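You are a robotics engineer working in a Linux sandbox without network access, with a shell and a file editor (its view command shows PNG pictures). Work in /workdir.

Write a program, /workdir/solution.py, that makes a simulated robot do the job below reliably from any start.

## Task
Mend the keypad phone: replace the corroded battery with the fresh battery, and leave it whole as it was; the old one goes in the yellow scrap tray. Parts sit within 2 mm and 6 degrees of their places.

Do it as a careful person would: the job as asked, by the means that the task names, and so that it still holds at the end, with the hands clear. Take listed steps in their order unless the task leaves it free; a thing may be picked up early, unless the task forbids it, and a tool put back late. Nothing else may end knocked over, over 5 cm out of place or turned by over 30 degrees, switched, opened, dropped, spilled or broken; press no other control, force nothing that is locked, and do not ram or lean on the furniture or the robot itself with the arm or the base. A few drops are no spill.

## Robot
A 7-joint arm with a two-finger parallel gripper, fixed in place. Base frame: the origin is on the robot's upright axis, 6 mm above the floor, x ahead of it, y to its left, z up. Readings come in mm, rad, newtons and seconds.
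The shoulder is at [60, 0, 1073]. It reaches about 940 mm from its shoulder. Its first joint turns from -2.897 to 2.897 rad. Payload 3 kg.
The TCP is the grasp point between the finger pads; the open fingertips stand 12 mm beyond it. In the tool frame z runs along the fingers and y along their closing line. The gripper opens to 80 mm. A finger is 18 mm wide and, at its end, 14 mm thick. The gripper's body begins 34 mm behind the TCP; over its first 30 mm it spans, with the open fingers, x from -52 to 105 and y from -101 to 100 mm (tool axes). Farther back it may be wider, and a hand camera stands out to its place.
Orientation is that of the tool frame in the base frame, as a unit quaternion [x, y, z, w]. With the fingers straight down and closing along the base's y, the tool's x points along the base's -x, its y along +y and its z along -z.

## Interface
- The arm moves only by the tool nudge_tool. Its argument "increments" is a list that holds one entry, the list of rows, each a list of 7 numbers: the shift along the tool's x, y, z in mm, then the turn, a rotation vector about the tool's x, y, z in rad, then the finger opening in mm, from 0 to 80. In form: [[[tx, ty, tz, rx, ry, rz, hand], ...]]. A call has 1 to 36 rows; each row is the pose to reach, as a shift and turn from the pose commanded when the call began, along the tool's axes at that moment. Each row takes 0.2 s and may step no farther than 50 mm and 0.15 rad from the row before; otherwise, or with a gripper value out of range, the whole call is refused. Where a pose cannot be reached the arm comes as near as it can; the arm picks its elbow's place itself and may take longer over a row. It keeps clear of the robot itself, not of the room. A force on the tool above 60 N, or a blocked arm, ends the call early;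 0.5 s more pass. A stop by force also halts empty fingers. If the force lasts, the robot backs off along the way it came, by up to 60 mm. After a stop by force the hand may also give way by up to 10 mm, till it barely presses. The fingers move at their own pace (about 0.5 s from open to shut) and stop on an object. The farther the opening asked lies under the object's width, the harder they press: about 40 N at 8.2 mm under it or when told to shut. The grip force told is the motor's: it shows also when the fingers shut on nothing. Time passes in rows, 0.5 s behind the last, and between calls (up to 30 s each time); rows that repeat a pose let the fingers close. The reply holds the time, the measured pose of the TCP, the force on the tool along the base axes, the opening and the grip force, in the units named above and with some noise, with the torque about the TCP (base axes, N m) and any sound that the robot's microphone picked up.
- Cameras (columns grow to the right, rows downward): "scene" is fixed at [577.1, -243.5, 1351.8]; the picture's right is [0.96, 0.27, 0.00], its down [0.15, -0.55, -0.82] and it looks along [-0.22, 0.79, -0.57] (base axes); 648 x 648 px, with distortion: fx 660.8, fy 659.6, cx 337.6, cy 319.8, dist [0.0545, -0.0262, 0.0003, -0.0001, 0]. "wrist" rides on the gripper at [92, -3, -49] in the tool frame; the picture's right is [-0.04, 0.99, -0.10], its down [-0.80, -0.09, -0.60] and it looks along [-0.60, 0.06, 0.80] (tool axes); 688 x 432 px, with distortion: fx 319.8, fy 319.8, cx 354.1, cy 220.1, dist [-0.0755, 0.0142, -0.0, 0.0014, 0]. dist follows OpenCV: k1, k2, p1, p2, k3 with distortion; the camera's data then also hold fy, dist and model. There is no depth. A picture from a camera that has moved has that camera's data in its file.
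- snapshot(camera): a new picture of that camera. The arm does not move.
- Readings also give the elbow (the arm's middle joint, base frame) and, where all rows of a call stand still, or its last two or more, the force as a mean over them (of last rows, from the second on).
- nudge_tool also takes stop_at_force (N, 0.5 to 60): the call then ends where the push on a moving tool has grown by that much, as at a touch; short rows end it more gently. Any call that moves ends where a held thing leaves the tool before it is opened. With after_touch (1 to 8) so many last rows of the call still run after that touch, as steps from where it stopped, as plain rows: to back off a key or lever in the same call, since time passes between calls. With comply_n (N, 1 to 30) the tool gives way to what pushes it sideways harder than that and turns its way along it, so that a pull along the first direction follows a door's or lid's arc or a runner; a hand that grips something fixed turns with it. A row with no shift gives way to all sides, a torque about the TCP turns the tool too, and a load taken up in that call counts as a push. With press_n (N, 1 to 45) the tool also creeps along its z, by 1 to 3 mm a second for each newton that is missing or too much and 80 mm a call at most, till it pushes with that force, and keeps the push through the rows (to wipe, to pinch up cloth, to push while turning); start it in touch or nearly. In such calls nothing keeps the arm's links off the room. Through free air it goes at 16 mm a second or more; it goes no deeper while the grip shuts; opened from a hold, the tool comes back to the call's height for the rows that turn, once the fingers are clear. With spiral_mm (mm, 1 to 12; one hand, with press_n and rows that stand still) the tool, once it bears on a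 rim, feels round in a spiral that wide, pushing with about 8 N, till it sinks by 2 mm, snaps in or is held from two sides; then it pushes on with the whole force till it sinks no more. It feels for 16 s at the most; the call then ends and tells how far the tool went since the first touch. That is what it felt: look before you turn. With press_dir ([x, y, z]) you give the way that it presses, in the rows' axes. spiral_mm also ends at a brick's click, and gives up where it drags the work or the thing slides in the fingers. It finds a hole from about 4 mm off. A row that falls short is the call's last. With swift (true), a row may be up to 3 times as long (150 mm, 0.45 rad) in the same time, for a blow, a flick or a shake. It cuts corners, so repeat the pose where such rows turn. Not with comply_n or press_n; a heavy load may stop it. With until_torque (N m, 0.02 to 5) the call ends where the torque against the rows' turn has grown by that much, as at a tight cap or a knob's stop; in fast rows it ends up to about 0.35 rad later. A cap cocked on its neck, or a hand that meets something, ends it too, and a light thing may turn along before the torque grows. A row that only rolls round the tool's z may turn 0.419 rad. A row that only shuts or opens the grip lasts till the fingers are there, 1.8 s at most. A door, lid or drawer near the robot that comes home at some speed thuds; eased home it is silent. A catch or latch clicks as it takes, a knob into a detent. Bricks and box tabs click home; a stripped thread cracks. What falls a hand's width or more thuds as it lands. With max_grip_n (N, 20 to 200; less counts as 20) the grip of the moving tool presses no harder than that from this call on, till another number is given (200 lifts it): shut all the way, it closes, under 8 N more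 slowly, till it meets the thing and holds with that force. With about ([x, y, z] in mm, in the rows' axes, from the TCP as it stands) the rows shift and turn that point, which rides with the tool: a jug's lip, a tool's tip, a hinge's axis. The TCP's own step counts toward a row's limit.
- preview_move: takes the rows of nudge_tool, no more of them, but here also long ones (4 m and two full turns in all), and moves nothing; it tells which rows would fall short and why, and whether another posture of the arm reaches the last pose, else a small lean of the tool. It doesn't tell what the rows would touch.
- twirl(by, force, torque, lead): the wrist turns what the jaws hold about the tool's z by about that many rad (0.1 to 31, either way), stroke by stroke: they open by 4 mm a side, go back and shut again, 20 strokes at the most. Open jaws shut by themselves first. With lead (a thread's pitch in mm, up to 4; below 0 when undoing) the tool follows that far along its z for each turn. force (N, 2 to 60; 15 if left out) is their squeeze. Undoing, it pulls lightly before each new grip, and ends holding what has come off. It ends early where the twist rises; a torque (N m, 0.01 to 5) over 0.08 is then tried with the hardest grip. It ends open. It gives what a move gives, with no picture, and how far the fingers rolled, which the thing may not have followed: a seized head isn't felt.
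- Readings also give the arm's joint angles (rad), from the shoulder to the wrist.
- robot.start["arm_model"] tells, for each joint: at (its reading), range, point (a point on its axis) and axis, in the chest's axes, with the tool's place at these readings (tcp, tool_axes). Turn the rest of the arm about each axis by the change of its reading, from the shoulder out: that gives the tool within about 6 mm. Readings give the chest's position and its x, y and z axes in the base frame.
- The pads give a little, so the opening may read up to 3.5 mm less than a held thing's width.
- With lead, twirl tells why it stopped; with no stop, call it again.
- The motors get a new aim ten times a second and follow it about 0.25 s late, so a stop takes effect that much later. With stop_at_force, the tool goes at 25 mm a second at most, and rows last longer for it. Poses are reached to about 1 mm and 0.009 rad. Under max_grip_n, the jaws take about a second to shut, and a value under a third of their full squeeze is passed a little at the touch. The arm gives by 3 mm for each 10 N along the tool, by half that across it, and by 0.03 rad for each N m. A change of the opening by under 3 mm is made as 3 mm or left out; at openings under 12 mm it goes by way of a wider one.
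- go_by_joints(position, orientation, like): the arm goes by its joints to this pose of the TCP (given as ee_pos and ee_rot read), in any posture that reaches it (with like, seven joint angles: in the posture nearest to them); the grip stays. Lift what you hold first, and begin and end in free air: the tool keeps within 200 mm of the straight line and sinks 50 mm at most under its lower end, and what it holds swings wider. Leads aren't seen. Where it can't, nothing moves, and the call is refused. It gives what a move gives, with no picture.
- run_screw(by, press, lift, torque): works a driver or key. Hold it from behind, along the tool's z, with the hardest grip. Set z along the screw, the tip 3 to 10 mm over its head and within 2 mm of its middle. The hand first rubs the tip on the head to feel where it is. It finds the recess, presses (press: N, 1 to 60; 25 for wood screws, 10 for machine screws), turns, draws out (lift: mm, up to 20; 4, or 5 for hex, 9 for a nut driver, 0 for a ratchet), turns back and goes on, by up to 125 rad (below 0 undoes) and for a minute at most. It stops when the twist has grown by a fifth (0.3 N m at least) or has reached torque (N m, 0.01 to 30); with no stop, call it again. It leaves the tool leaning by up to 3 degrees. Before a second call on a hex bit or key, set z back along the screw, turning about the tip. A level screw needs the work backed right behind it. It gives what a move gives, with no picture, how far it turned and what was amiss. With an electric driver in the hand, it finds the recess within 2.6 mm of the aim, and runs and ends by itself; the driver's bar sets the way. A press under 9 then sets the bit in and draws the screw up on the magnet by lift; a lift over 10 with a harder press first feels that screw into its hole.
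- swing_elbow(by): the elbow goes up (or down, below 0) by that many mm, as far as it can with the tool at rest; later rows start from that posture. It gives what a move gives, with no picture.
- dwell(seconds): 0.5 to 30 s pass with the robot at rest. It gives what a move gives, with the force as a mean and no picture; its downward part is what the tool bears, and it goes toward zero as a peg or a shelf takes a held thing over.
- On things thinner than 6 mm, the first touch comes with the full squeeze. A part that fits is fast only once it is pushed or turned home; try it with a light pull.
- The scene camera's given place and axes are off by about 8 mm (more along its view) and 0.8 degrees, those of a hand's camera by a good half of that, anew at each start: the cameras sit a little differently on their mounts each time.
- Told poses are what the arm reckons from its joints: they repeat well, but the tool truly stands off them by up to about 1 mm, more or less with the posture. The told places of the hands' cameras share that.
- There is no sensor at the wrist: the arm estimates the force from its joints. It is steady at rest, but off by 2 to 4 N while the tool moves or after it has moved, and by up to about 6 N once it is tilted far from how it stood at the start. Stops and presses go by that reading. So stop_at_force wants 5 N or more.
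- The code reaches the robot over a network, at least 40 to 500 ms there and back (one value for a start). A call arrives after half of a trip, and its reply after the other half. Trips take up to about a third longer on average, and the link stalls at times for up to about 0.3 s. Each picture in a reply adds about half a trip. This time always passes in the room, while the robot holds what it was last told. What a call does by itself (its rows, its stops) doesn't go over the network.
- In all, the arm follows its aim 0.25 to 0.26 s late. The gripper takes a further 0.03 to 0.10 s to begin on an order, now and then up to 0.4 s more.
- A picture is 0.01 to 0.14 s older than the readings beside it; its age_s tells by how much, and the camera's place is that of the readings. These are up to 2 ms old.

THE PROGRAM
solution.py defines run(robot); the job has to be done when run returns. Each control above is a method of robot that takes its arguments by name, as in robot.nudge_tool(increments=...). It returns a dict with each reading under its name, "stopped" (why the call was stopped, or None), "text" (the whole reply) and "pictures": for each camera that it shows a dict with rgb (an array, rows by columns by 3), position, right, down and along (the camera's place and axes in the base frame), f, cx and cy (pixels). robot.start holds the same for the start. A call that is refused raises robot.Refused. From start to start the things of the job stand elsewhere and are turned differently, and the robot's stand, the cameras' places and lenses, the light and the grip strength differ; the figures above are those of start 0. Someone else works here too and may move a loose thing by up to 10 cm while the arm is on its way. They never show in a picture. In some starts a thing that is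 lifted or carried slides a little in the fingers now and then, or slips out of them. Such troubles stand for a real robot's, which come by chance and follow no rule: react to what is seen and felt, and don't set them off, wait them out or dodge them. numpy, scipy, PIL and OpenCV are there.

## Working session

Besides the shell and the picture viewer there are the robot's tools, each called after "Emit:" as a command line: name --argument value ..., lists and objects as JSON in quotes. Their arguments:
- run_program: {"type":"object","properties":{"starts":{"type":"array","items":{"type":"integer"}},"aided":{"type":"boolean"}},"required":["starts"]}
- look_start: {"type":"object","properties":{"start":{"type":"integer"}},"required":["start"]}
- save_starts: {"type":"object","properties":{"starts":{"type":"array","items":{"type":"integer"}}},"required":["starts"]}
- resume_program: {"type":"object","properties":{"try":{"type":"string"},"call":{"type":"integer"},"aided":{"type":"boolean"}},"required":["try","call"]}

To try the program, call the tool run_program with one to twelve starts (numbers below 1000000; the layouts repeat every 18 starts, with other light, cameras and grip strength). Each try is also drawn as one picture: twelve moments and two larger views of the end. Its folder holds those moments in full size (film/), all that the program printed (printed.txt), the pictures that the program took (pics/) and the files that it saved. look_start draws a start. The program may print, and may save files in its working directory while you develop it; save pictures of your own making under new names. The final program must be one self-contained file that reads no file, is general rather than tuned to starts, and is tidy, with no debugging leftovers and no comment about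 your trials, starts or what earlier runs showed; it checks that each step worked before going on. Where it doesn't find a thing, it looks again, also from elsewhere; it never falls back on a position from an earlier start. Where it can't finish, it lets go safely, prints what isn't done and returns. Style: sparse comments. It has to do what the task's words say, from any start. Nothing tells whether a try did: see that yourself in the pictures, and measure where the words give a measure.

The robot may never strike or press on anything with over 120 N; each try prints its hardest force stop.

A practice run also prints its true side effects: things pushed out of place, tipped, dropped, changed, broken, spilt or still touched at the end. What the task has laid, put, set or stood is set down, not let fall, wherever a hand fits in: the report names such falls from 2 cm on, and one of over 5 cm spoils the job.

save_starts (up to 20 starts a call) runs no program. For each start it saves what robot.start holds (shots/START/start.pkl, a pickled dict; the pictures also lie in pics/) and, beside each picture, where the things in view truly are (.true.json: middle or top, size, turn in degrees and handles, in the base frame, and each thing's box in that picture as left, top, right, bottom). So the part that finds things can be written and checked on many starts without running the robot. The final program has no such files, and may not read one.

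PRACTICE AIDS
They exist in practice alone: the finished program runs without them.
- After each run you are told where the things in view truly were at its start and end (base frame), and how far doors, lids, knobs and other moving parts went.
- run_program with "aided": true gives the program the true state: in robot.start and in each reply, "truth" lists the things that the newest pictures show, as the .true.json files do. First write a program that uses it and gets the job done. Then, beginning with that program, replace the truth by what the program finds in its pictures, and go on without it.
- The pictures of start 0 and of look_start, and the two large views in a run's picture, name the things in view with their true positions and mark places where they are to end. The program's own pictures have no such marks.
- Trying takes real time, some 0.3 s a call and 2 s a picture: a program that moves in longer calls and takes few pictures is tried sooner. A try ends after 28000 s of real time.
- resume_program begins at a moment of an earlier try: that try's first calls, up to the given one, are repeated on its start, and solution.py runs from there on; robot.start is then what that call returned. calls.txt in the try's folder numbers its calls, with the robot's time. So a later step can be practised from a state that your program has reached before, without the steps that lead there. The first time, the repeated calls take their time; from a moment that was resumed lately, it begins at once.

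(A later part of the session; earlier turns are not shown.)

```bash
cd /workdir; cat src/c_find.py src/d_arm.py
```

```text
# ---------------------------------------------------------------- finding things

def red(rgb):
    r, g, b = np.moveaxis(rgb, -1, 0)
    return np.clip((redness(rgb) - 0.12) / 0.15, 0, 1) * (g - b < 0.42 * (r - b))


def yellow(rgb):
    r, g, b = np.moveaxis(rgb, -1, 0)
    return np.clip(((np.minimum(r, g) - b) / (g + b + 12) - 0.15) / 0.12, 0, 1) * (g - b > 0.5 * (r - b))


def light(rgb):
    return np.sqrt(rgb.min(-1))


def hues(rgb):
    r, g, b = np.moveaxis(np.log(rgb + 12), -1, 0)
    return np.stack([8 * (r - g), 2 * (r + g) - 4 * b], -1)


def matlike(rgb):
    warm, cool = rgb[..., 0], rgb[..., 1:].max(-1)
    return (cool - warm) / (cool + warm + 12) > 0.25


def sketch(size, *marks):
    """A top face at a pixel per mm; each mark is (x from, x to, y from, y to, shade)."""
    x, y = np.meshgrid(*(np.arange(-h, h + 1) for h in np.round(size[:2] / 2 + size[1] / 6)))
    face = ((np.abs(x) < size[0] / 2) & (np.abs(y) < size[1] / 2)).astype(np.float32)
    for x0, x1, y0, y1, shade in marks:
        face[(x >= x0) & (x <= x1) & (y >= y0) & (y <= y1)] = shade
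    return face


@dataclass(eq=False)
class Part:
    name: str
    size: np.ndarray
    edges: object
    tint: object
    pattern: np.ndarray = None
    seat: np.ndarray = None
    pose: np.ndarray = None
    overturned: bool = False


def soften(image, sigma):
    return cv2.GaussianBlur(image.astype(np.float32), None, sigma)


def shows_tray(view, pose):
    """Whether the picture is yellow within a tray's walls and not around them."""
    inside = np.vstack([trace(ring(*TRAY[:2] * k, 5), 4)[0] for k in (0.3, 0.5, 0.7)])
    around = trace(ring(*TRAY[:2] + 50, 20, 9), 4)[0]
    shares = []
    for points in (inside, around):
        pixels = view.project(apply(pose, points))[None]
        valid = view.shows(pixels)
        shares.append((yellow(view.sample(pixels)) * valid).sum() / max(valid.sum(), 10))
    log('   tray', np.array(shares))  #DEV
    return shares[0] > 0.85 and shares[1] < 0.15


def resemblance(part, view, pose, scale):
    rgb, valid = view.flatten(pose, np.array(part.pattern.shape[1::-1]) // 2, scale)
    if valid.mean() < 0.6:
        return 0.0
    a, b = (soften(image, 1.2)[valid] for image in (part.tint(rgb), part.pattern))
    return unit((a - a.mean(0)).ravel()) @ unit((b - b.mean(0)).ravel())


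def search(part, view, heights, scale, allowed):
    """Level poses at which the picture resembles a part, the best first."""
    found, half = [], 170
    for z in heights:
        centre = view.on_plane(view.centre, z)[0]
        step = np.linalg.norm(centre - view.eye) / half
        rgb, valid = view.flatten(level(centre), (half, half), step)
        plan = part.tint(rgb)
        plan[~valid] = np.median(plan[valid], axis=0)
        plan = soften(plan, 1.2 / step)
        plan[::2] += 0.02  # keeps blank areas from matching anything
        pattern = cv2.resize(soften(part.pattern, 1.2), None, fx=scale / step, fy=scale / step)
        middle = (np.array(pattern.shape[1::-1]) - 1) / 2
        for degrees in range(0, 360, 10):
            turn = cv2.getRotationMatrix2D((half, half), degrees, 1)
            rotated = cv2.warpAffine(plan, turn, plan.shape[:2], flags=cv2.INTER_NEAREST,
                                     borderMode=cv2.BORDER_REPLICATE)
            scores = cv2.matchTemplate(rotated, pattern, cv2.TM_CCOEFF_NORMED)
            for _ in range(3):
                _, score, _, corner = cv2.minMaxLoc(scores)
                shift = np.r_[(corner + middle - half) * step, 0]
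                found.append((score, level(centre, np.radians(degrees)) @ level(shift)))
                cv2.circle(scores, corner, int(25 / step), 0, -1)
    best = []
    for score, pose in sorted(found, key=lambda entry: -entry[0]):
        if score > 0.55 and allowed(pose) and all(apart(pose, other) > 15 for other in best):
            best.append(pose)
            log('   cand', part.name, round(score, 2), pose)  #DEV
            if len(best) == 3:
                break
    return best


def grille_contrast(view, pose, scale):
    """How strongly the speaker's slots show where a cover in this pose has them."""
    patch, _ = view.flatten(pose @ level([GRILLE_X * scale, 0, 0]), (16, 12), 0.4)
    return np.abs(np.diff(patch[..., 0].mean(0))).mean()


def sight_phone(view):
    """Roughly where the red thing on the mat is, by its direction and apparent size."""
    mask = (soften(red(view.rgb), 1.5) > 0.5).astype(np.uint8)
    circle = np.array([flat(a)[:2] for a in np.linspace(0, 2 * np.pi, 48)])
    blobs = []
    for contour in cv2.findContours(mask, cv2.RETR_EXTERNAL, cv2.CHAIN_APPROX_SIMPLE)[0]:
        m = cv2.moments(cv2.convexHull(contour))
        if m["m00"] > 400:
            centre = np.array([m["m10"], m["m01"]]) / m["m00"]
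            around = centre + np.sqrt(m["m00"]) * np.array([1.6, 2.0, 2.4])[:, None, None] * circle
            on_mat = (matlike(view.sample(around)) & view.shows(around)).mean()
            blobs.append((on_mat, m["m00"], tuple(centre)))
    on_mat, area, centre = max(blobs, default=(0, 0, None))
    if on_mat < 0.4:
        return None
    ray = view.rays(centre)[0]
    face = PHONE[0] * PHONE[1] * abs(ray[2]) + PHONE[:2].mean() * PHONE[2] * np.hypot(*ray[:2])
    solid_angle = area * (ray @ view.pose[:3, 2]) ** 3 / view.focal.prod()
    return view.eye + ray * np.sqrt(face / solid_angle)


def crossing(eyes, rays):
    """The points nearest to several rays each, and how far the rays miss them."""
    across = np.eye(3) - rays[..., :, None] * rays[..., None, :]
    eyes = np.array(eyes)[:, None, :, None]
    points = np.linalg.solve(across.sum(0) + 1e-9 * np.eye(3), (across @ eyes).sum(0))
    return points[..., 0], np.linalg.norm(across @ (points - eyes), axis=(2, 3)).max(0)


def stereo_points(views):
    sift = cv2.SIFT_create(contrastThreshold=0.01)
    features = []
    for view in views:
        grey = cv2.normalize(view.rgb.mean(-1), None, 0, 255, cv2.NORM_MINMAX, cv2.CV_8U)
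        marks, codes = sift.detectAndCompute(grey, 1 - view.hidden)
        if len(marks) > 10:
            features.append((view.eye, view.rays([mark.pt for mark in marks]), codes))
    cloud = [np.empty((0, 3))]
    for (eye_a, rays_a, codes_a), (eye_b, rays_b, codes_b) in combinations(features, 2):
        pairs = [(best.queryIdx, best.trainIdx)
                 for best, second in cv2.BFMatcher().knnMatch(codes_a, codes_b, k=2)
                 if best.distance < 0.8 * second.distance]
        if pairs and np.linalg.norm(eye_a - eye_b) > 60:
            a, b = np.transpose(pairs)
            points, miss = crossing([eye_a, eye_b], np.array([rays_a[a], rays_b[b]]))
            cloud.append(points[miss < 1.0])
    return np.vstack(cloud)


@dataclass
class Board:
    """An upright board: x runs along it and z points out of its face."""
    pose: np.ndarray
    half_width: float

    def clearance(self, points):
        x, _, z = apply(np.linalg.inv(self.pose), points).T
        return np.maximum(z, np.abs(x) - self.half_width).min()


def find_board(views, phone):
    cloud = stereo_points(views) - phone
    cloud = cloud[(cloud[:, 2] > -10) & (np.linalg.norm(cloud, axis=1) < 450)]
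    if len(cloud) < 25:
        return None
    a, b, c = cloud[np.random.default_rng(0).integers(len(cloud), size=(3, 1500))]
    normals = unit(np.cross(b - a, c - a))
    near = np.abs(normals @ cloud.T - (normals * a).sum(1)[:, None]) < 3
    near[np.hypot(*normals.T[:2]) < 0.6] = False
    face = cloud[near[near.sum(1).argmax()]] + phone
    if len(face) < 25:
        return None
    middle = face.mean(0)
    normal = np.linalg.svd(face - middle, full_matrices=False)[2][2]
    normal *= np.sign(normal @ (phone - middle))
    along = unit(np.cross(UP, normal))
    ends = np.sort((face - middle) @ along)[[0, -1]]
    axes = np.column_stack([along, np.cross(normal, along), normal])
    log('board', len(face), len(cloud), middle + along * ends.mean(), normal, np.ptp(ends))  #DEV
    return Board(rigid(axes, middle + along * ends.mean()), np.ptp(ends) / 2 + 45)


class Mat:
    """A map of the work mat around the phone."""
    STEP = 3.0
    HALF = (140, 100)

    def __init__(self, views, frame):
        self.frame = frame
        plans = [view.flatten(frame, self.HALF, self.STEP) for view in views]
        bare = ndimage.median_filter(np.any([matlike(rgb) & valid for rgb, valid in plans], axis=0), 3)
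        labels, count = ndimage.label(ndimage.binary_opening(bare, iterations=2))
        if not count:
            raise Trouble("the work mat is nowhere to be seen")
        bare = labels == 1 + np.bincount(labels.ravel())[1:].argmax()
        self.free = ndimage.distance_transform_edt(bare) * self.STEP
        centre, size, degrees = cv2.minAreaRect(cv2.findNonZero(bare.astype(np.uint8)))
        centre = np.r_[np.subtract(centre, self.HALF) * self.STEP, 0]
        self.pose = frame @ level(centre, np.radians(degrees + 90 * (size[0] < size[1])))
        self.half_size = np.sort(size)[::-1] * self.STEP / 2
        log('mat', step_between(frame, self.pose), self.half_size)  #DEV

    def room(self, points):
        """How far bare mat extends around each point."""
        cells = apply(np.linalg.inv(self.frame), points)[:, :2] / self.STEP + self.HALF
        return ndimage.map_coordinates(self.free, cells.T[::-1], order=1)

    def outside(self, points):
        """How far each point lies past the mat's ends and past its sides."""
        return np.abs(apply(np.linalg.inv(self.pose), points)[..., :2]) - self.half_size


# ---------------------------------------------------------------- the arm

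def pointing_down(heading, pitch):
    """Tool axes with the camera looking along heading; pitch lifts the camera's side."""
    return Rotation.from_euler("ZY", [heading, pitch]).as_matrix() @ np.diag([-1.0, 1.0, -1.0])


def fingertips(pose, opening=0.0):
    reach = opening / 2 + np.array([0, 7, 14])
    return apply(pose, list(product((-9, 0, 9), np.r_[-reach, reach], [12])))


def tip_height(pose):
    return fingertips(pose)[:, 2].min()


def with_tips_at(pose, z):
    return moved(pose, (z - tip_height(pose)) * UP)


def hand_on(turn, pitch):
    """The tool's pose in a part's frame with the fingertips on the middle of its top."""
    axes = pointing_down(turn, pitch)
    contact = np.array([-5 * np.tanh(pitch / 0.2), 0.0, 12.0])
    return with_tips_at(rigid(axes, -axes @ contact), 0.0)


class Arm:
    REACH = 716.0
    TO_WRIST = 207.0
    WRIST_OFFSET = 88.0

    def __init__(self, robot):
        self.robot = robot
        self.now = robot.start
        self.opening = 80.0
        self.held_width = 0.0
        self.clicked = False
        self.mount = np.zeros(6)
        self.camera = np.linalg.inv(self.pose) @ View(robot.start["pictures"]["wrist"]).told
        model = robot.start["arm_model"]
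        self.shoulder = np.add(robot.start["chest position"], model["point"][1])
        self.roll_middle = np.mean(model["range"][6])
        self.roll_span = np.ptp(model["range"][6]) / 2

    @property
    def pose(self):
        return rigid(Rotation.from_quat(self.now["ee_rot"]).as_matrix(), self.now["ee_pos"])

    @property
    def force(self):
        return np.array(self.now.get("mean force", self.now["wrist_force"]), float)

    @property
    def width(self):
        return self.now["gripper_width"]

    def spare_reach(self, pose):
        """What is left of the arm's stretch or of the wrist's roll (a radian counts 100 mm)."""
        x, y, z = pose[:3, :3].T @ (pose[:3, 3] - self.shoulder)
        stretch = np.hypot(z - self.TO_WRIST, np.hypot(x, y) - self.WRIST_OFFSET)
        roll = wrap(np.arctan2(y, -x) - self.roll_middle)
        return min(self.REACH - stretch, 100 * (self.roll_span - abs(roll) - 0.05))

    def heading(self, pose):
        """The tool's heading, counted so that a turn never crosses the wrist's stop."""
        x, y, _ = pose[:3, 3] - self.shoulder
        middle = np.arctan2(y, x) - self.roll_middle
        return middle + wrap(np.arctan2(-pose[0, 1], pose[1, 1]) - middle)

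    def path(self, a, b, step):
        turn = self.heading(b) - self.heading(a)
        lean = step_between(turned(turn) @ a, b) * [0, 0, 0, 1, 1, 1]
        shift = b[:3, 3] - a[:3, 3]
        count = int(max(np.linalg.norm(shift) / step, (abs(turn) + np.linalg.norm(lean)) / 0.14)) + 1
        return [rigid((turned(t * turn) @ a @ offset(t * lean))[:3, :3], a[:3, 3] + t * shift)
                for t in np.arange(1, count + 1) / count]

    def move(self, goal, step=35.0, hold=1, **options):
        """Go from the measured pose to a goal; tells whether a touch stopped the move."""
        start = self.pose
        poses = self.path(start, goal, step) + [goal] * hold
        for k in range(0, len(poses), 36):
            rows = [[*map(float, step_between(start, pose)), float(self.opening)]
                    for pose in poses[k:k + 36]]
            start = poses[k:k + 36][-1]
            self.now = self.robot.nudge_tool(increments=[rows], **options)
            stopped = self.now["stopped"]
            for sound in re.findall("snap|pop", str(self.now.get("heard"))):
                self.clicked = sound == "snap"
            if self.held_width and (self.width < self.held_width - 8 or "left the tool" in str(stopped)):
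                self.held_width = 0.0
                raise Trouble("the part slipped out of the fingers")
            if stopped and not options.keys() & {"stop_at_force", "press_n"}:
                raise Trouble(f"the arm was stopped: {stopped}")
            if stopped:
                return True
        return False

    def shift(self, by, **options):
        return self.move(moved(self.pose, np.asarray(by)), **options)

    def settle(self, goal):
        """Correct the pose finely, unless something is in the way."""
        rest = self.force
        for _ in range(4):
            error = np.abs(step_between(self.pose, goal))
            there = error[:3].max() < 0.25 and error[3:].max() < 0.005
            if there or np.linalg.norm(self.force - rest) > 9:
                break
            self.move(goal, step=4)

    def open(self, opening):
        self.held_width = 0.0
        if min(opening, 80.0) != self.opening:
            self.opening = min(opening, 80.0)
            self.move(self.pose, hold=2)

    def grip(self, width):
        self.opening = 0.0
        self.move(self.pose, hold=3, max_grip_n=40)
        log('grip', self.width, round(width, 1), self.now['grasp_force'])  #DEV
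        if not width - 5 < self.width < width + 3:
            self.open(width + 14)
            raise Trouble("the fingers did not close on the part")
        self.held_width = self.width

    def lower(self, depth, step=1.2):
        """Go down until something is touched; tells whether it was."""
        return self.shift(-depth * UP, step=step, hold=0, stop_at_force=7)

    def unload(self, load):
        """The small sideways shift that gives way to a load on the tool."""
        sideways = load * [1, 1, 0]
        size = np.linalg.norm(sideways)
        return unit(sideways) * np.clip((size - 1.0) / 4, 0, 1.5)

    def push(self, rest, force, until_click=0.0):
        """Press down from a touch, harder while a click is awaited, then ease off again."""
        start, travel = self.pose, np.zeros(3)
        for _ in range(32):
            load = self.force - rest
            missing = max(force, 0.0 if self.clicked else until_click) - load[2]
            if missing < 1 or np.linalg.norm(step_between(start, self.pose)[:3]) > 5:
                break
            change = self.unload(load) - min(1.6, missing / 2.5 + 0.3) * UP
            self.shift(change, hold=2)
            travel += change
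        log('push', self.force - rest, step_between(start, self.pose)[:3], travel)  #DEV
        self.shift(self.pose[:3, 3] - start[:3, 3] - travel, step=4)

    def wriggle(self):
        """Feel for the seat in a small spiral under a light push."""
        down = list(map(float, -self.pose[2, :3]))
        self.move(self.pose, hold=4, press_n=12, press_dir=down, spiral_mm=3)
        self.shift(3 * UP)

    def trip(self, sweep):
        """Let go in mid sweep, so that a part with its foot on the mat tips forward."""
        start, self.held_width, self.opening = self.pose, 0.0, self.width + 14
        rows = [[*map(float, step_between(start, moved(start, t * sweep))), self.opening * (t == 1)]
                for t in (0.22, 0.7, 1, 1, 1)]
        self.now = self.robot.nudge_tool(increments=[rows])

    def pull(self, bearing):
        """Draw the held part up by a few mm while bearing sideways with the given force."""
        start, rest = self.pose, self.force
        for k in range(30):
            load = self.force - rest
            if self.pose[2, 3] > start[2, 3] + 3:
                return
            if load[2] < -45:
                break
            sideways = self.unload(load + bearing) * (apart(self.pose, start) < 2.5)
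            building = k < 6 and np.linalg.norm(sideways) > 1.0
            self.shift(sideways + (0.0 if building else 1.5) * UP, hold=2)
            log('   pull', self.force - rest, self.pose[:3, 3] - start[:3, 3], self.now.get('heard'))  #DEV
        raise Trouble("the part does not come out")

    def picture(self):
        view = View(self.robot.snapshot(camera="wrist")["pictures"]["wrist"], self.mount)
        view.tool = view.told @ np.linalg.inv(self.camera)
        pad = [(x, y, z) for x in (-10, 10) for y in (-0.5, 15.5) for z in (-8, 13)]
        stem = [(x, y, z) for x in (-12, 12) for y, z in ((6, -6), (17, -6), (14, -40), (34, -40))]
        for side, solid in product((-1, 1), (pad, stem)):
            view.hide(apply(view.tool, np.add(solid, [0, self.width / 2, 0]) * [1, side, 1]))
        return view
```

```bash
cd /workdir; cat src/e_bench.py
```

```text
# ---------------------------------------------------------------- looking round the bench

TALL_THINGS = 160.0
LEVEL_SLACK = np.array([10, 10, 10, 0, 0, 0.2])
TILT_SLACK = np.array([10, 10, 10, 0.3, 0.3, 0.2])
MOUNT_SLACK = np.array([3, 3, 5, 0.007, 0.007, 0.007])

# Changes of heading, pitch, distance and aim for a view that is blocked, the mildest first.
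VIEW_CHANGES = sorted(product(np.arange(-9, 10) / 3, (0, 0.15, -0.15, -0.3, -0.5, -0.7),
                              (0, 30, 70, 140), (0, 30, 60, 110)),
                      key=lambda c: np.linalg.norm(np.divide(c, (1.0, 0.4, 70, 45))))


class Bench:
    """Knows where things are and moves the hand safely among them."""

    def __init__(self, robot):
        self.robot = robot
        self.arm = Arm(robot)
        self.scale = 1.0
        self.board = self.mat = None
        self.fixtures = []
        self.phone = Part("phone", PHONE, phone_edges, red, sketch(PHONE, (38, 45, -4, 4, 0.0)))
        self.cover = Part("cover", COVER, cover_edges, red, sketch(COVER), COVER_SEAT)
        self.tray = Part("scrap tray", TRAY, None, yellow, sketch(TRAY))
        self.old = Part("corroded battery", BATTERY, corroded_edges, hues, None, BATTERY_SEAT)
        label = sketch(BATTERY, (15, 24, -15, 15, 0.2), (22, 25, 3, 11, 0.3),
                       (-22, -2, 3, 13, 0.75), (-19, 1, -12, -9, 0.5))
        self.fresh = Part("fresh battery", BATTERY, fresh_edges, light, label, BATTERY_SEAT)

    @property
    def top(self):
        return self.phone.pose[2, 3]

    @property
    def table(self):
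        return self.top - JIG_HEIGHT * self.scale

    @property
    def outward(self):
        """The heading across the phone, away from the robot."""
        side = np.sign(self.phone.pose[:3, 1] @ (self.phone.pose[:3, 3] - self.arm.shoulder))
        return yaw_of(self.phone.pose) + side * np.pi / 2

    def seat(self, part):
        return self.phone.pose @ level(part.seat * self.scale)

    def boxes(self, points, part):
        """For everything on the mat but this part: its top, its size and each point's gap to it."""
        loose = [(other.pose, other.size) for other in (self.tray, self.cover, self.fresh, self.old)
                 if other is not part and other.pose is not None]
        for pose, size in self.fixtures + loose:
            outside = np.abs(apply(np.linalg.inv(levelled(pose)), points)) - size / 2
            yield max(pose[2, 3], self.table + size[2]), size, outside[:, :2].max(1)

    def room(self, points, part):
        return np.min([self.mat.room(points), *(gaps for *_, gaps in self.boxes(points, part))], axis=0)

    def ground(self, points, part):
        """The height of whatever stands at or right beside each point."""
        heights = self.table + 5.0 * (self.mat.room(points) < 6)
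        for top, size, gaps in self.boxes(points, part):
            solid = (gaps < 3) & ((gaps > -10) | (size is not TRAY))
            heights = np.where(solid, np.maximum(heights, top), heights)
        return heights

    def clearance(self, pose):
        """How far the hand's body is from the things on the bench."""
        points = apply(pose, HAND)
        floor = np.full(len(points), self.table + 22)
        if self.mat:
            floor[self.mat.room(points) > 15] = self.table + 8
            floor[self.mat.outside(points)[:, 0] > 50] = self.table + TALL_THINGS
        floor[np.linalg.norm(points[:, :2] - self.phone.pose[:2, 3], axis=1) < 85] = self.top
        spare = (points[:, 2] - floor).min()
        return min(spare, self.board.clearance(points)) if self.board else spare

    def strain(self, pose):
        """How awkward a tool pose is; infinite if it cannot be taken."""
        reach = self.arm.spare_reach(pose)
        room = self.clearance(pose) - 5 if reach > 0 else -1
        return max(0, 1 - reach / 16) + max(0, 0.5 - room / 24) if room > 0 else np.inf

    def travel(self, goal, step=35.0, hold=1):
        """Go to a pose, by a detour upward and away from the leaflet where that is needed."""
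        start = self.arm.pose
        away = unit(self.board.pose[:3, 2] * [1, 1, 0]) if self.board else -flat(self.outward)
        low = self.top + 12
        for rise, back in product((0, 25, 70), (0, 25, 50, 90, 140)):
            stops = [moved(with_tips_at(end, max(tip_height(end), low + rise)), back * away)
                     for end in (start, goal)]
            if not back and not rise:
                stops = [stop for stop, end in zip(stops, (start, goal)) if tip_height(end) < low - 7]
            route = [start, *stops, goal]
            poses = [pose for a, b in zip(route, route[1:]) for pose in self.arm.path(a, b, 20)]
            needed = min(4, self.clearance(start) - 1)
            if all(self.clearance(pose) > needed and self.arm.spare_reach(pose) > -2 for pose in poses):
                break
        else:
            raise Trouble("there is no free way for the hand")
        if back and tip_height(start) < low - 7:
            self.arm.move(with_tips_at(start, low), hold=0)
        for stop in stops:
            self.arm.move(stop, step, hold=0)
        for _ in range(3):
            self.arm.move(goal, step, hold)
            if np.linalg.norm(step_between(self.arm.pose, goal) * [1, 1, 1, 100, 100, 100]) < 6:
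                return
            log('fell short', step_between(self.arm.pose, goal), self.arm.spare_reach(goal), self.arm.now['joint angles'])  #DEV
        raise Trouble("the hand did not get where it was sent")

    def look(self, target, heading, pitch=0.0, distance=150.0):
        """A picture of a point, from as near to the wished view as the arm can stand."""
        def options():
            for turn, lean, extra, back in VIEW_CHANGES:
                axes = pointing_down(heading + turn, pitch + lean)
                sight = axes @ apply(self.arm.camera, [0, 0, distance + extra])
                pose = rigid(axes, target - sight + back * inward)
                yield with_tips_at(pose, max(tip_height(pose), self.top + 15))

        inward = unit((self.arm.shoulder - target) * [1, 1, 0])
        pose = next((pose for pose in options()
                     if self.arm.spare_reach(pose) > 10 and self.clearance(pose) > 12), None)
        if pose is None:
            raise Trouble("there is no place to look from")
        self.travel(pose, hold=2)
        self.arm.open(80)
        return self.arm.picture()

    def overviews(self, back=0.0):
        for along in (0, -150, 150):
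            target = apply(self.phone.pose, [along, 0, 0]) - back * flat(self.outward)
            yield self.look(target, self.outward, 0.1, 330)

    def allowed(self, pose):
        before_board = not self.board or self.board.clearance([pose[:3, 3]]) > 0
        return before_board and (not self.mat or self.mat.outside(pose[:3, 3]).max() < 50)

    def first_views(self):
        """Pictures from the hand's present height: where the scene camera points, then all round."""
        arm = self.arm
        height, start = max(arm.pose[2, 3], arm.shoulder[2] - 50), arm.pose[:3, 3] - arm.shoulder
        seen = sight_phone(View(self.robot.snapshot(camera="scene")["pictures"]["scene"]))
        stands = [(np.arctan2(start[1], start[0]) + turn, 520) for turn in (0, -0.7, -1.4, 0.7, 1.4)]
        if seen is not None:
            x, y, _ = seen - arm.shoulder
            stands.insert(0, (np.arctan2(y, x), np.clip(np.hypot(x, y) - 150, 400, 650)))
        for azimuth, radius in stands:
            stand = rigid(pointing_down(azimuth, 0.05), arm.shoulder + radius * flat(azimuth))
            arm.move(at_height(stand, height), hold=2)
            yield arm.picture()

    def find_phone(self):
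        for view in self.first_views():
            seen = sight_phone(view)
            poses = [] if seen is None else search(self.phone, view, [seen[2]], 1.0, self.allowed)
            for pose in poses:
                if apart(pose, level(seen)) < 25:
                    return pose
        raise Trouble("the phone is nowhere to be seen")

    def calibrate(self, views, reaches):
        """Measure the phone's pose and size together with the hand camera's true mount."""
        result = fit(phone_edges, views, self.phone.pose, self.scale, LEVEL_SLACK,
                     0.05, MOUNT_SLACK, reaches)
        log('calibrate', result.pose, round(result.scale, 3), result.mount, round(result.support, 2))  #DEV
        if result.support < 0.5:
            raise Trouble("the phone could not be measured")
        self.phone.pose, self.scale, self.arm.mount = result.pose, result.scale, result.mount
        for view in views:
            view.mount = result.mount

    def survey(self):
        self.phone.pose = self.find_phone()
        views = list(self.overviews())
        sights = [(view.eye, sight_phone(view)) for view in views]
        sights = [(eye, unit(seen - eye)[None]) for eye, seen in sights
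                  if seen is not None and apart(level(seen), self.phone.pose) < 60]
        if len(sights) > 1:
            eyes, rays = zip(*sights)
            self.phone.pose[:3, 3] = crossing(eyes, np.array(rays))[0][0] + 4 * UP
        self.calibrate(views, (12, 8, 6, 4, 3, 2))
        self.board = find_board(views, self.phone.pose[:3, 3])
        if not self.board:
            views += self.overviews(back=-50)
            self.board = find_board(views, self.phone.pose[:3, 3])

        across, along = self.outward, yaw_of(self.phone.pose) + np.pi
        stations = [(0, across - 0.6 * wrap(along - across), 0.0, 170), (35, across, 0.25, 140),
                    (-35, across, -0.05, 150), (0, along, 0.5, 150), (10, along, 0.0, 130)]
        close = [self.look(apply(self.phone.pose, [x, 0, 0]), *station) for x, *station in stations]
        self.calibrate(views + close, (24, 16, 10, 6, 4, 3, 2, 2))
        self.board = find_board(views + close, self.phone.pose[:3, 3])
        self.mat = Mat(views, at_height(self.phone.pose, self.table))
        for part in (self.tray, self.fresh):
            sightings = [(resemblance(part, view, pose, self.scale), pose) for view in views
                         for pose in search(part, view, [self.table + 18], self.scale, self.allowed)]
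            part.pose = max(sightings, key=lambda entry: entry[0], default=(0, None))[1]
        self.cover.pose, self.old.pose = self.seat(self.cover), self.seat(self.old)
        self.fixtures = [(self.mat.frame @ level([x * self.scale, 0, 0]), np.multiply(size, self.scale))
                         for x, size in JIG_BOXES]
        if self.fresh.pose is not None:
            self.fixtures.append((at_height(self.fresh.pose, self.table), BATTERY_STAND))

    def masked(self, part, view):
        """For the cover, blank out the phone's head, which is just as red."""
        if part is self.cover:
            view.hide(apply(self.phone.pose, HEAD_SOLID * self.scale))
        return view

    def spot(self, part, view):
        heights = self.table + np.array([16] if part is self.tray else [8, 21, 34])
        return search(part, self.masked(part, view), heights, self.scale, self.allowed)

    def guesses(self, part):
        if part.pose is not None:
            yield part.pose
        for back in (0, 90):
            for view in self.overviews(back):
                yield from self.spot(part, view)[:2]

    def match(self, part, views, pose, reaches=(10, 6, 4, 3, 2, 2)):
        """The best fit of a part near a pose, level unless it clearly lies tilted."""
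        result = fit(part.edges, views, levelled(pose), self.scale, LEVEL_SLACK, reaches=reaches)
        for start in (result.pose, pose):
            tilted = fit(part.edges, views, start, self.scale, TILT_SLACK, reaches=reaches)
            if tilt_of(tilted.pose) > 0.04 and tilted.support > result.support + 0.05:
                result = tilted
        likeness = max(resemblance(part, view, result.pose, self.scale) for view in views[-2:])
        log('   match', part.name, len(views), result.pose, round(result.support, 2), round(likeness, 2))  #DEV
        result.support *= likeness if likeness > 0.65 else 0.0
        return result

    def right_way_round(self, part, view, pose):
        """The pose or its look-alike that is turned end for end, whichever the picture bears out."""
        if part is self.cover:
            twin = pose @ turned(np.pi)
            return max(pose, twin, key=lambda end: grille_contrast(view, end, self.scale))
        label_shift = (BAND_X - BATTERY[0] / 2) * self.scale if part is self.fresh else 0.0
        twin = pose @ level([label_shift, 0, 0], np.pi)
        return max(pose, twin, key=lambda end: self.match(part, [view], end).support)

    def measure(self, part, guess):
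        heading = self.arm.heading(self.arm.pose)
        if part is self.tray:
            return next(iter(self.spot(part, self.look(guess[:3, 3], heading, 0.3, 240))), None)
        view = self.look(guess[:3, 3], heading, 0.35, 190)
        rough = max((self.match(part, [view], pose) for pose in self.spot(part, view)),
                    key=lambda result: result.support, default=None)
        if not rough or rough.support < 0.35:
            return None
        pose, views = self.right_way_round(part, view, rough.pose), [view]
        for pitch in (0.5, 0.0):
            views.append(self.masked(part, self.look(pose[:3, 3], yaw_of(pose) + np.pi, pitch, 135)))
        pose = self.match(part, views, pose, (20, 14, 9, 6, 4, 3)).pose
        fine = self.match(part, views, self.right_way_round(part, views[1], pose))
        return fine.pose if fine.support > 0.55 else None

    def locate(self, part):
        """Measure where a part lies, looking further afield if it is not where it was."""
        for guess in self.guesses(part):
            pose = self.measure(part, guess)
            if pose is not None:
                log('located', part.name, pose, error_of(part, pose))  #DEV
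                part.pose = pose
                return pose
        raise Trouble(f"the {part.name} is nowhere to be seen")
```

```bash
cd /workdir; cat src/f_job.py
```

```text
# ---------------------------------------------------------------- the repair

BY_THE_SIDES = np.pi
PROUD = 1.1
SHALLOW = 1.7
AWKWARD = 20.0
FINGER_ROOM = 20.0
FINGER_GAP = 4.5
PITCHES = np.radians(np.arange(-15, 41, 5))
MAT_SPOTS = list(product(range(-240, 241, 12), range(-180, 181, 12)))


def for_turning(part, turn, pitch):
    """Whether this is the steep grasp by one end with which a part is turned over."""
    return part.overturned and pitch == PITCHES[-1] and turn in (0, BY_THE_SIDES)


def cheapest(plans):
    return min(plans, key=lambda plan: plan[0], default=None)


class Repair(Bench):
    def __init__(self, robot):
        super().__init__(robot)
        self.held = None
        self.grip = None
        self.untouched = {self.cover, self.old}
        self.pushed_home = None
        self.failed_turns = []
        self.pushes = []
        self.used_spots = []

    def near_seat(self, part, distance, angle):
        error = step_between(self.seat(part), part.pose)
        return np.linalg.norm(error[:2]) < distance and abs(error[2]) < 4 and abs(error[5]) < angle

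    def hand_for(self, part, turn, pitch):
        """The tool's pose in the part's frame, the fingertips just above its underside."""
        off_centre = 0.3 * part.size[0] * for_turning(part, turn, pitch)
        depth = 0.78 * part.size[2] * self.scale
        return moved(hand_on(turn, pitch), off_centre * flat(turn) - depth * UP)

    def grasp_for(self, part, turn, pitch):
        """The tool's pose for a grasp; on a part that lies aslant the lower finger is raised a little."""
        pose = part.pose @ self.hand_for(part, turn, pitch)
        roll = 0.22 * pose[2, 1]
        return moved(pose @ offset([0, 0, 0, roll, 0, 0]), abs(roll) * self.span(part, turn) / 2 * UP)

    def seat_pitch(self, part):
        """The handiest pitch for holding a part in its seat."""
        def cost(pitch):
            return self.strain(self.seat(part) @ self.hand_for(part, BY_THE_SIDES, pitch)) + 1.25 * abs(pitch)

        return min(PITCHES, key=cost)

    def span(self, part, turn):
        return part.size[int(abs(np.cos(turn)) > 0.5)] * self.scale

    def in_tray(self, part):
        if self.tray.pose is None:
            return False
        x, y, z = step_between(self.tray.pose, part.pose)[:3]
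        return abs(x) < 48 and abs(y) < 36 and z < 4

    def footprint(self, part, pose, margin=0.0):
        grid = np.array(list(product(np.linspace(-0.5, 0.5, 5), np.linspace(-0.5, 0.5, 5), [0])))
        return apply(pose, grid * (part.size * self.scale + [0, 2 * margin, 0]))

    def grasp_turns(self, part):
        return [turn for turn in (BY_THE_SIDES, 0.0, np.pi / 2, -np.pi / 2) if self.span(part, turn) < 66]

    def choose_grasp(self, part, to_seat=False, seated=False):
        """The cost, turn and pitch of the handiest grasp."""
        def cost(turn, pitch):
            grasp = self.grasp_for(part, turn, pitch)
            tips = fingertips(grasp, self.span(part, turn) + 2 * FINGER_GAP)
            short = (self.ground(tips, part) - tips[:, 2]).max()
            total = self.strain(grasp) + 3 * self.failed_turns.count(turn)
            total += AWKWARD * (short > SHALLOW and not seated)
            if part.overturned:
                return total + (0 if for_turning(part, turn, pitch) else 3 + abs(pitch) + abs(np.sin(turn)))
            regrip = 4.0 if to_seat else 1.5
            onward = self.strain(self.seat(part) @ self.hand_for(part, turn, pitch)) if to_seat else 0.0
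            return total + 2.5 * abs(pitch) + (min(onward, regrip) if turn == BY_THE_SIDES else regrip)

        best = min((cost(*grasp), *grasp) for grasp in product(self.grasp_turns(part), PITCHES))
        log('grasp', part.name, np.degrees(best[1:]), round(best[0], 2), self.arm.spare_reach(part.pose @ self.hand_for(part, *best[1:])), self.clearance(part.pose @ self.hand_for(part, *best[1:])))  #DEV
        return best

    def above(self, pose, lift=8.0):
        return with_tips_at(pose, max(self.top + 8, tip_height(pose) + lift))

    def head_in(self, view, slack=(2, 2, 2, 0, 0, 0.01)):
        result = fit(head_edges, [view], self.phone.pose, self.scale, slack, reaches=(12, 8, 5, 3, 2, 2))
        log('   head', step_between(self.phone.pose, result.pose) * [1, 1, 1, 57, 57, 57], round(result.support, 2))  #DEV
        return result

    def refresh_phone(self, view):
        head = self.head_in(view)
        if head.support < 0.5:
            raise Trouble("the phone is not in its place")
        self.phone.pose = head.pose

    def refresh_grip(self, view):
        """Measure how the held part sits in the fingers, since it may have slid."""
        def attempt(slide, sink, lean):
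            guess = view.tool @ self.grip @ offset([slide, 0, -sink, 0, lean, 0])
            return fit(self.held.edges, [view], guess, self.scale, [4, 0.6, 2, 0.01, 0.05, 0.02])

        best = attempt(0, 0, 0)
        if best.support < 0.8:
            others = [attempt(*start) for start in product((0, -4, 4, -9, 9), (0, 3), (0, -0.2, 0.2))]
            best = max(others, key=lambda result: result.support)
        log('   in hand', step_between(view.tool @ self.grip, best.pose) * [1, 1, 1, 57, 57, 57], round(best.support, 2))  #DEV
        if best.support < 0.55:
            raise Trouble(f"the {self.held.name} sits badly in the fingers")
        self.grip = np.linalg.inv(view.tool) @ best.pose

    def slide_cost(self, part, end):
        """How hard it is to slide a part to this pose, and how badly it would lie there."""
        before, after = self.footprint(part, part.pose), self.footprint(part, end)
        distance = apart(part.pose, end)
        swept = np.vstack([before + t * (after - before) * [1, 1, 0]
                           for t in np.arange(1, 0, -10 / distance)])
        blocked = (self.ground(swept, part) > swept[:, 2] - part.size[2] + 3).sum()
        perched = self.ground(after, part).max() - self.table
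        crowded = np.mean(self.room(self.footprint(part, end, FINGER_ROOM), part) < 8)
        cramped = self.room(fingertips(end, part.size[1] + 2 * FINGER_GAP), part).min() < 10
        regrasp = min(self.strain(end @ self.hand_for(part, turn, 0.0)) for turn in self.grasp_turns(part))
        return distance / 100 + blocked / 3 + perched / 10 + 4 * crowded + 1.5 * cramped + min(regrasp, 4)

    def push_plans(self, part):
        """Ways to push a part along the mat, each as its cost, side, tool pose and shift."""
        quarters = np.arange(4) * np.pi / 2
        slants = ((0, 0), (0, -6), (0, 6), (-0.2, 0), (-0.2, 6), (0.2, 0), (0.2, -6))
        for side, (steer, aside), distance in product(quarters, slants, range(25, 140, 15)):
            half = self.span(part, side + np.pi / 2) / 2
            face = levelled(part.pose @ turned(side) @ level([-half, aside, 0])) @ turned(steer)
            end = at_height(face @ level([distance + half, -aside, 0], -side), self.table + part.size[2])
            tried = sum(6 + 3 * (side == earlier) for pose, earlier in self.pushes if apart(pose, part.pose) < 3)
            cost = self.slide_cost(part, end) + abs(aside) / 15 + abs(steer) + tried
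            shift = (distance + 10) * face[:3, 0]
            for turn, pitch in product(quarters, (0, 0.25, 0.5)):
                start = face @ level([-19 - 5 * abs(np.sin(turn)), 0, 0]) @ hand_on(turn, pitch)
                track = np.vstack([fingertips(start) + t * shift for t in np.linspace(0, 1, distance // 8)])
                start = with_tips_at(start, self.ground(track, part).max() + 2)
                if tip_height(start) < face[2, 3] - 2:
                    strain = self.strain(start) + self.strain(moved(start, shift))
                    yield cost + strain + 2 * pitch + abs(np.sin(turn)) * distance / 20, side, start, shift

    def push_clear(self, part):
        """Push a part out onto open mat with the shut fingers; tells whether there was a way."""
        arm = self.arm
        plan = cheapest(self.push_plans(part))
        if not plan or plan[0] >= AWKWARD:
            return False
        _, side, start, shift = plan
        log('slide', part.name, _, np.degrees(side), shift @ levelled(part.pose)[:3, :3], step_between(levelled(part.pose), start), tip_height(start) - self.table)  #DEV
        self.pushes.append((part.pose, side))
        self.travel(self.above(start))
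        arm.open(0)
        arm.move(start, step=2, stop_at_force=8)
        if arm.pose[2, 3] < start[2, 3] + 1.5:
            arm.move(moved(start, shift), step=4, stop_at_force=9)
            log('   touch', arm.pose[:3, 3] - start[:3, 3] - shift, arm.now['stopped'])  #DEV
            part.pose = moved(part.pose, arm.pose[:3, 3] - start[:3, 3])
            arm.shift(-4 * unit(shift), hold=0)
        arm.move(self.above(arm.pose), step=12)
        return True

    def plan_pick(self, part, to_seat, seated):
        """The turn and pitch for a grasp; a part that lies awkwardly is first pushed clear."""
        cost, turn, pitch = self.choose_grasp(part, to_seat or seated, seated)
        awkward = cost >= AWKWARD or tilt_of(part.pose) > 0.28 or len(self.failed_turns) > 1
        if awkward and not seated and not self.in_tray(part) and self.push_clear(part):
            self.failed_turns.clear()
            raise Trouble(f"the {part.name} lay awkwardly and had to be pushed aside")
        if cost == np.inf:
            raise Trouble(f"the {part.name} is out of the hand's reach")
        return turn, pitch

    def pick(self, part, to_seat=False):
        arm = self.arm
        seated = self.near_seat(part, 2.5, 0.07)
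        turn, pitch = self.plan_pick(part, to_seat, seated)
        self.travel(moved(self.above(part.pose @ hand_on(turn, pitch)), 4 * UP), hold=2)
        arm.open(80)
        view = arm.picture()
        if part in self.untouched:
            self.refresh_phone(view)
            part.pose = self.seat(part)
        else:
            seen = fit(part.edges, [view], part.pose, self.scale, [1, 1, 0.3, 0.01, 0.01, 0.02])
            log('   still there', step_between(part.pose, seen.pose) * [1, 1, 1, 57, 57, 57], seen.support)  #DEV
            if seen.support < 0.5 or apart(seen.pose, part.pose) > FINGER_GAP:
                raise Trouble(f"the {part.name} has moved")
        self.failed_turns.append(turn)
        grasp = self.grasp_for(part, turn, pitch)
        arm.open(self.span(part, turn) + 2 * FINGER_GAP)
        arm.move(grasp, step=2, stop_at_force=8)
        short = arm.pose[2, 3] - grasp[2, 3]
        log('   descent', bool(arm.now['stopped']), short)  #DEV
        if short > SHALLOW:
            raise Trouble(f"a finger finds no room beside the {part.name}")
        if short < 1.2:
            arm.settle(grasp)
        self.untouched.discard(part)
        arm.grip(self.span(part, turn))
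        self.failed_turns.clear()
        self.pushed_home = None
        self.held, self.grip = part, np.linalg.inv(arm.pose) @ part.pose
        dev_in_hand(self)  #DEV
        if seated:
            self.unseat()
        arm.move(self.above(grasp), step=8)
        return turn, pitch

    def unseat(self):
        """Pull the gripped part off; if the phone comes along, jam it against its jig's end."""
        arm = self.arm
        home, rest = arm.pose, arm.force
        for bearing in (0, 15, 21, 28):
            arm.pull(-bearing * self.phone.pose[:3, 0])
            arm.move(at_height(home, max(arm.pose[2, 3], home[2, 3] + 4)), hold=2)
            head = self.head_in(arm.picture(), (1, 1, 4, 0, 0, 0.01))
            if head.support > 0.5 and head.pose[2, 3] < self.top + 2:
                return
            arm.settle(moved(home, 3 * UP))
            arm.move(home, step=1.5, stop_at_force=8)
            arm.push(rest, 15)
        self.release()
        raise Trouble("the phone comes out of its jig")

    def release(self):
        arm = self.arm
        self.held.pose, self.held = arm.pose @ self.grip, None
        arm.open(arm.width + 11)
        arm.move(self.above(arm.pose), step=12)

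    def set_down(self, pose):
        arm, goal = self.arm, pose @ np.linalg.inv(self.grip)
        self.used_spots.append(pose)
        self.travel(self.above(goal), step=25)
        arm.move(moved(goal, 4 * UP), step=4, stop_at_force=8)
        touched = arm.lower(arm.pose[2, 3] - goal[2, 3] + 9)
        log('set down', touched, arm.pose[:3, 3] - goal[:3, 3], pose)  #DEV
        if not touched or arm.pose[2, 3] > goal[2, 3] + 12:
            raise Trouble(f"the {self.held.name} cannot be set down there")
        arm.shift(2 * UP, hold=0)
        self.release()

    def park(self):
        """Lay the held part on bare mat, where it is easy to take up again for the phone."""
        part, hand = self.held, np.linalg.inv(self.grip)
        pitch = PITCHES[-1] if part.overturned else self.seat_pitch(part)
        regrasp = self.hand_for(part, BY_THE_SIDES, pitch)
        height = self.table + part.size[2] * self.scale
        best, lowest = None, np.inf
        for (x, y), turn in product(MAT_SPOTS, (0, 0.5, -0.5, 1, -1)):
            cost = np.hypot(x, y) / 100 + abs(turn)
            if cost > lowest:
                continue
            pose = at_height(self.seat(part) @ level([x, y, 0], turn), height)
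            room = self.room(self.footprint(part, pose, FINGER_ROOM), part).min()
            if room > 6:
                cost += max(0, 1 - room / 20) + apart(pose, self.arm.pose) / 400
                cost += self.strain(pose @ hand) + self.strain(pose @ regrasp)
                cost += 2 * sum(apart(pose, spot) < 50 for spot in self.used_spots)
                if cost < lowest:
                    best, lowest = pose, cost
        if best is None:
            raise Trouble(f"there is no room to lay down the {part.name}")
        self.set_down(best)

    def trip_plans(self):
        """Ways to trip the held part on open mat, each as its cost, tool pose and sweep."""
        part = self.held
        for (x, y), heading in product(MAT_SPOTS, np.arange(12) * np.pi / 6):
            upright = self.mat.frame @ rigid(pointing_down(heading, 0.0), [x, y, 0])
            room = self.room(apply(upright, [[t, 0, 0] for t in range(0, 141, 20)]), part).min()
            if room > 0.8 * part.size[1]:
                start, sweep = upright @ offset([0, 0, 0, 0, -0.58, 0]), 100 * upright[:3, 0]
                foot = self.footprint(part, start @ self.grip)[:, 2].min()
                start = moved(start, (self.table + 2 - foot) * UP)
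                strain = self.strain(start) + self.strain(moved(start, sweep))
                yield strain + 100 / room + apart(start, self.arm.pose) / 300, start, sweep

    def turn_over(self):
        """Stand the held part on its free end and tip it onto its other face."""
        arm, part = self.arm, self.held
        cost, start, sweep = cheapest(self.trip_plans()) or (np.inf, None, None)
        if cost == np.inf:
            raise Trouble(f"there is no room to turn the {part.name} over")
        log('turn over', cost, start @ self.grip, start)  #DEV
        self.travel(self.above(start @ offset([0, 0, 0, 0, 0.9, 0])), step=25)
        arm.move(moved(start, 8 * UP), step=4)
        if not arm.lower(18):
            raise Trouble(f"the {part.name} does not stand on the mat")
        arm.trip(sweep)
        part.pose, self.held = at_height(levelled(arm.pose), self.table + part.size[2]), None
        arm.move(self.above(arm.pose, lift=30), step=12)

    def line_up(self):
        """Bring the held part just above its seat; gives the tool's pose with the part home."""
        arm, part = self.arm, self.held
        for height in (10, 10) if part is self.cover else (5, 3.5):
            view = arm.picture()
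            self.refresh_grip(view)
            self.refresh_phone(view)
            goal = self.seat(part) @ np.linalg.inv(self.grip)
            if arm.spare_reach(goal) < 0 or self.clearance(goal) < 3:
                raise Trouble(f"the {part.name} has turned in the fingers")
            arm.settle(at_height(goal, arm.pose[2, 3]))
            arm.settle(moved(goal, height * UP))
        return goal

    def push_in(self, goal):
        """Lower the held part into its seat and push; tells whether it went home."""
        arm = self.arm
        rest, arm.clicked = arm.force, False
        arm.move(goal, step=1.5, hold=2, stop_at_force=7)
        log('   lowered', step_between(goal, arm.pose) * [1, 1, 1, 57, 57, 57], arm.force - rest)  #DEV
        if self.held is self.cover:
            on_rim = arm.pose[2, 3] < goal[2, 3] + 3
            arm.push(rest, 18, 48 * on_rim)
        else:
            arm.push(rest, 10)
        log('   pushed', step_between(goal, arm.pose) * [1, 1, 1, 57, 57, 57], arm.force - rest)  #DEV
        return arm.clicked if self.held is self.cover else arm.pose[2, 3] < goal[2, 3] + PROUD

    def insert(self):
        arm, part = self.arm, self.held
        goal = self.seat(part) @ np.linalg.inv(self.grip)
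        if self.grip[0, 0] < 0.5 or abs(self.grip[1, 2]) > 0.02 or self.strain(goal) == np.inf:
            return self.park()
        self.travel(self.above(goal), step=25, hold=2)
        goal = self.line_up()
        home = self.push_in(goal)
        if not home and part is self.fresh:
            arm.wriggle()
            home = self.push_in(at_height(arm.pose, goal[2, 3]))
        dev_in_hand(self)  #DEV
        self.release()
        self.pushed_home = part if home else None

    def press_cover(self):
        """Press on the cover with the shut fingers; tells whether it clicked home."""
        arm = self.arm
        touch = self.cover.pose @ hand_on(BY_THE_SIDES, self.seat_pitch(self.cover))
        self.travel(self.above(touch))
        arm.open(0)
        rest, arm.clicked = arm.force, False
        if arm.lower(14):
            arm.push(rest, 18, 48)
        arm.move(self.above(touch), step=8)
        return arm.clicked

    def refit(self, part):
        """Bring a part to its seat, unless it has been pushed home and is seen lying there."""
        self.locate(part)
        log('   off seat', step_between(self.seat(part), part.pose) * [1, 1, 1, 57, 57, 57])  #DEV
        if self.pushed_home is part and self.near_seat(part, 1.5, 0.05) and tilt_of(part.pose) < 0.05:
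            return True
        if part is self.cover and self.near_seat(part, 1.1, 0.025) and self.press_cover():
            self.pushed_home = part
            return False
        if for_turning(part, *self.pick(part, to_seat=True)):
            self.turn_over()
        elif part.overturned:
            self.park()
        else:
            self.insert()
        return False

    def take_off_cover(self):
        if self.cover not in self.untouched:
            pose = self.locate(self.cover)
            if pose[2, 3] < self.table + COVER[2] * self.scale + 2.5 and tilt_of(pose) < 0.05:
                return True
        self.pick(self.cover)
        self.park()
        return False

    def scrap_old_battery(self):
        old = self.old
        if old.pattern is None:
            view = self.look(old.pose[:3, 3], yaw_of(old.pose) + np.pi, 0.5)
            seen = fit(old.edges, [view], self.seat(old), self.scale, LEVEL_SLACK / 5)
            log('old in bay', step_between(self.seat(old), seen.pose), seen.support)  #DEV
            if seen.support < 0.5:
                raise Trouble("no battery shows in the open phone")
            old.pattern = old.tint(view.flatten(seen.pose, (25, 15), self.scale)[0])
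        self.locate(self.tray)
        if old not in self.untouched:
            self.locate(old)
            propped = tilt_of(old.pose) > 0.2
            graspable = not self.failed_turns and self.choose_grasp(old)[0] < AWKWARD
            if self.in_tray(old) and not (propped and graspable):
                return True
        self.pick(old)
        self.drop_in_tray()
        return False

    def drop_in_tray(self):
        hand, height = np.linalg.inv(self.grip), self.table + 4 + BATTERY[2] * self.scale

        def cost(pose):
            turn = self.arm.heading(pose @ hand) - self.arm.heading(self.arm.pose)
            return self.strain(pose @ hand) + abs(turn) / 3 + apart(pose, self.tray.pose) / 15 + 8 * tilt_of(pose)

        pose = min((at_height(self.tray.pose @ level([x, 0, 0], turn) @ offset([0, 0, 0, 0, lean, 0]),
                              height + 25 * abs(lean))
                    for x, turn, lean in product((0, -15, 15), np.arange(12) * np.pi / 6, (0, -0.3, 0.3))),
                   key=cost)
        if cost(pose) == np.inf:
            raise Trouble("the scrap tray is out of reach")
        self.travel(self.above(pose @ hand), step=25, hold=2)
        view = self.arm.picture()
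        view.hide(apply(view.tool @ self.grip, BATTERY_SOLID * self.scale * 1.2))
        if not shows_tray(view, self.tray.pose):
            raise Trouble("the scrap tray has moved")
        self.set_down(pose)

    def fit_fresh_battery(self):
        return self.refit(self.fresh)

    def close_phone(self):
        return self.refit(self.cover)

    def look_round(self):
        self.survey()
        return True

    def stand_back(self):
        self.look(self.phone.pose[:3, 3], self.outward, 0.1, 300)
        return True

    def free_hand(self):
        """Raise the hand and put down whatever it still holds."""
        arm = self.arm
        for _ in range(3):
            try:
                if self.mat:
                    arm.move(self.above(arm.pose, lift=0), step=8)
                if arm.held_width:
                    self.park()
                break
            except (Trouble, self.robot.Refused) as trouble:
                print(f"Trouble: {trouble}.")
        with suppress(Trouble, self.robot.Refused):
            if arm.held_width:
                arm.lower(60, step=3)
                self.release()
        if self.held:
            self.held.pose, self.held = at_height(arm.pose @ self.grip, self.table + 10), None

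    def carry_out(self, step):
        """Repeat a step until it sees its work done."""
        self.failed_turns.clear()
        for _ in range(20):
            try:
                log('==', step.__name__, self.arm.now['time'])  #DEV
                if step():
                    return True
            except (Trouble, self.robot.Refused) as trouble:
                print(f"Trouble: {trouble}.")
                self.free_hand()
        return False


def run(robot):
    repair = Repair(robot)
    steps = [(repair.look_round, "finding the phone"),
             (repair.take_off_cover, "taking off the cover"),
             (repair.scrap_old_battery, "putting the corroded battery in the scrap tray"),
             (repair.fit_fresh_battery, "fitting the fresh battery"),
             (repair.close_phone, "closing the phone")]
    while steps and repair.carry_out(steps[0][0]):
        steps.pop(0)
    if repair.mat:
        repair.carry_out(repair.stand_back)
    print("Not done: " + ", ".join(name for _, name in steps) + "." if steps else "The phone is mended.")
```

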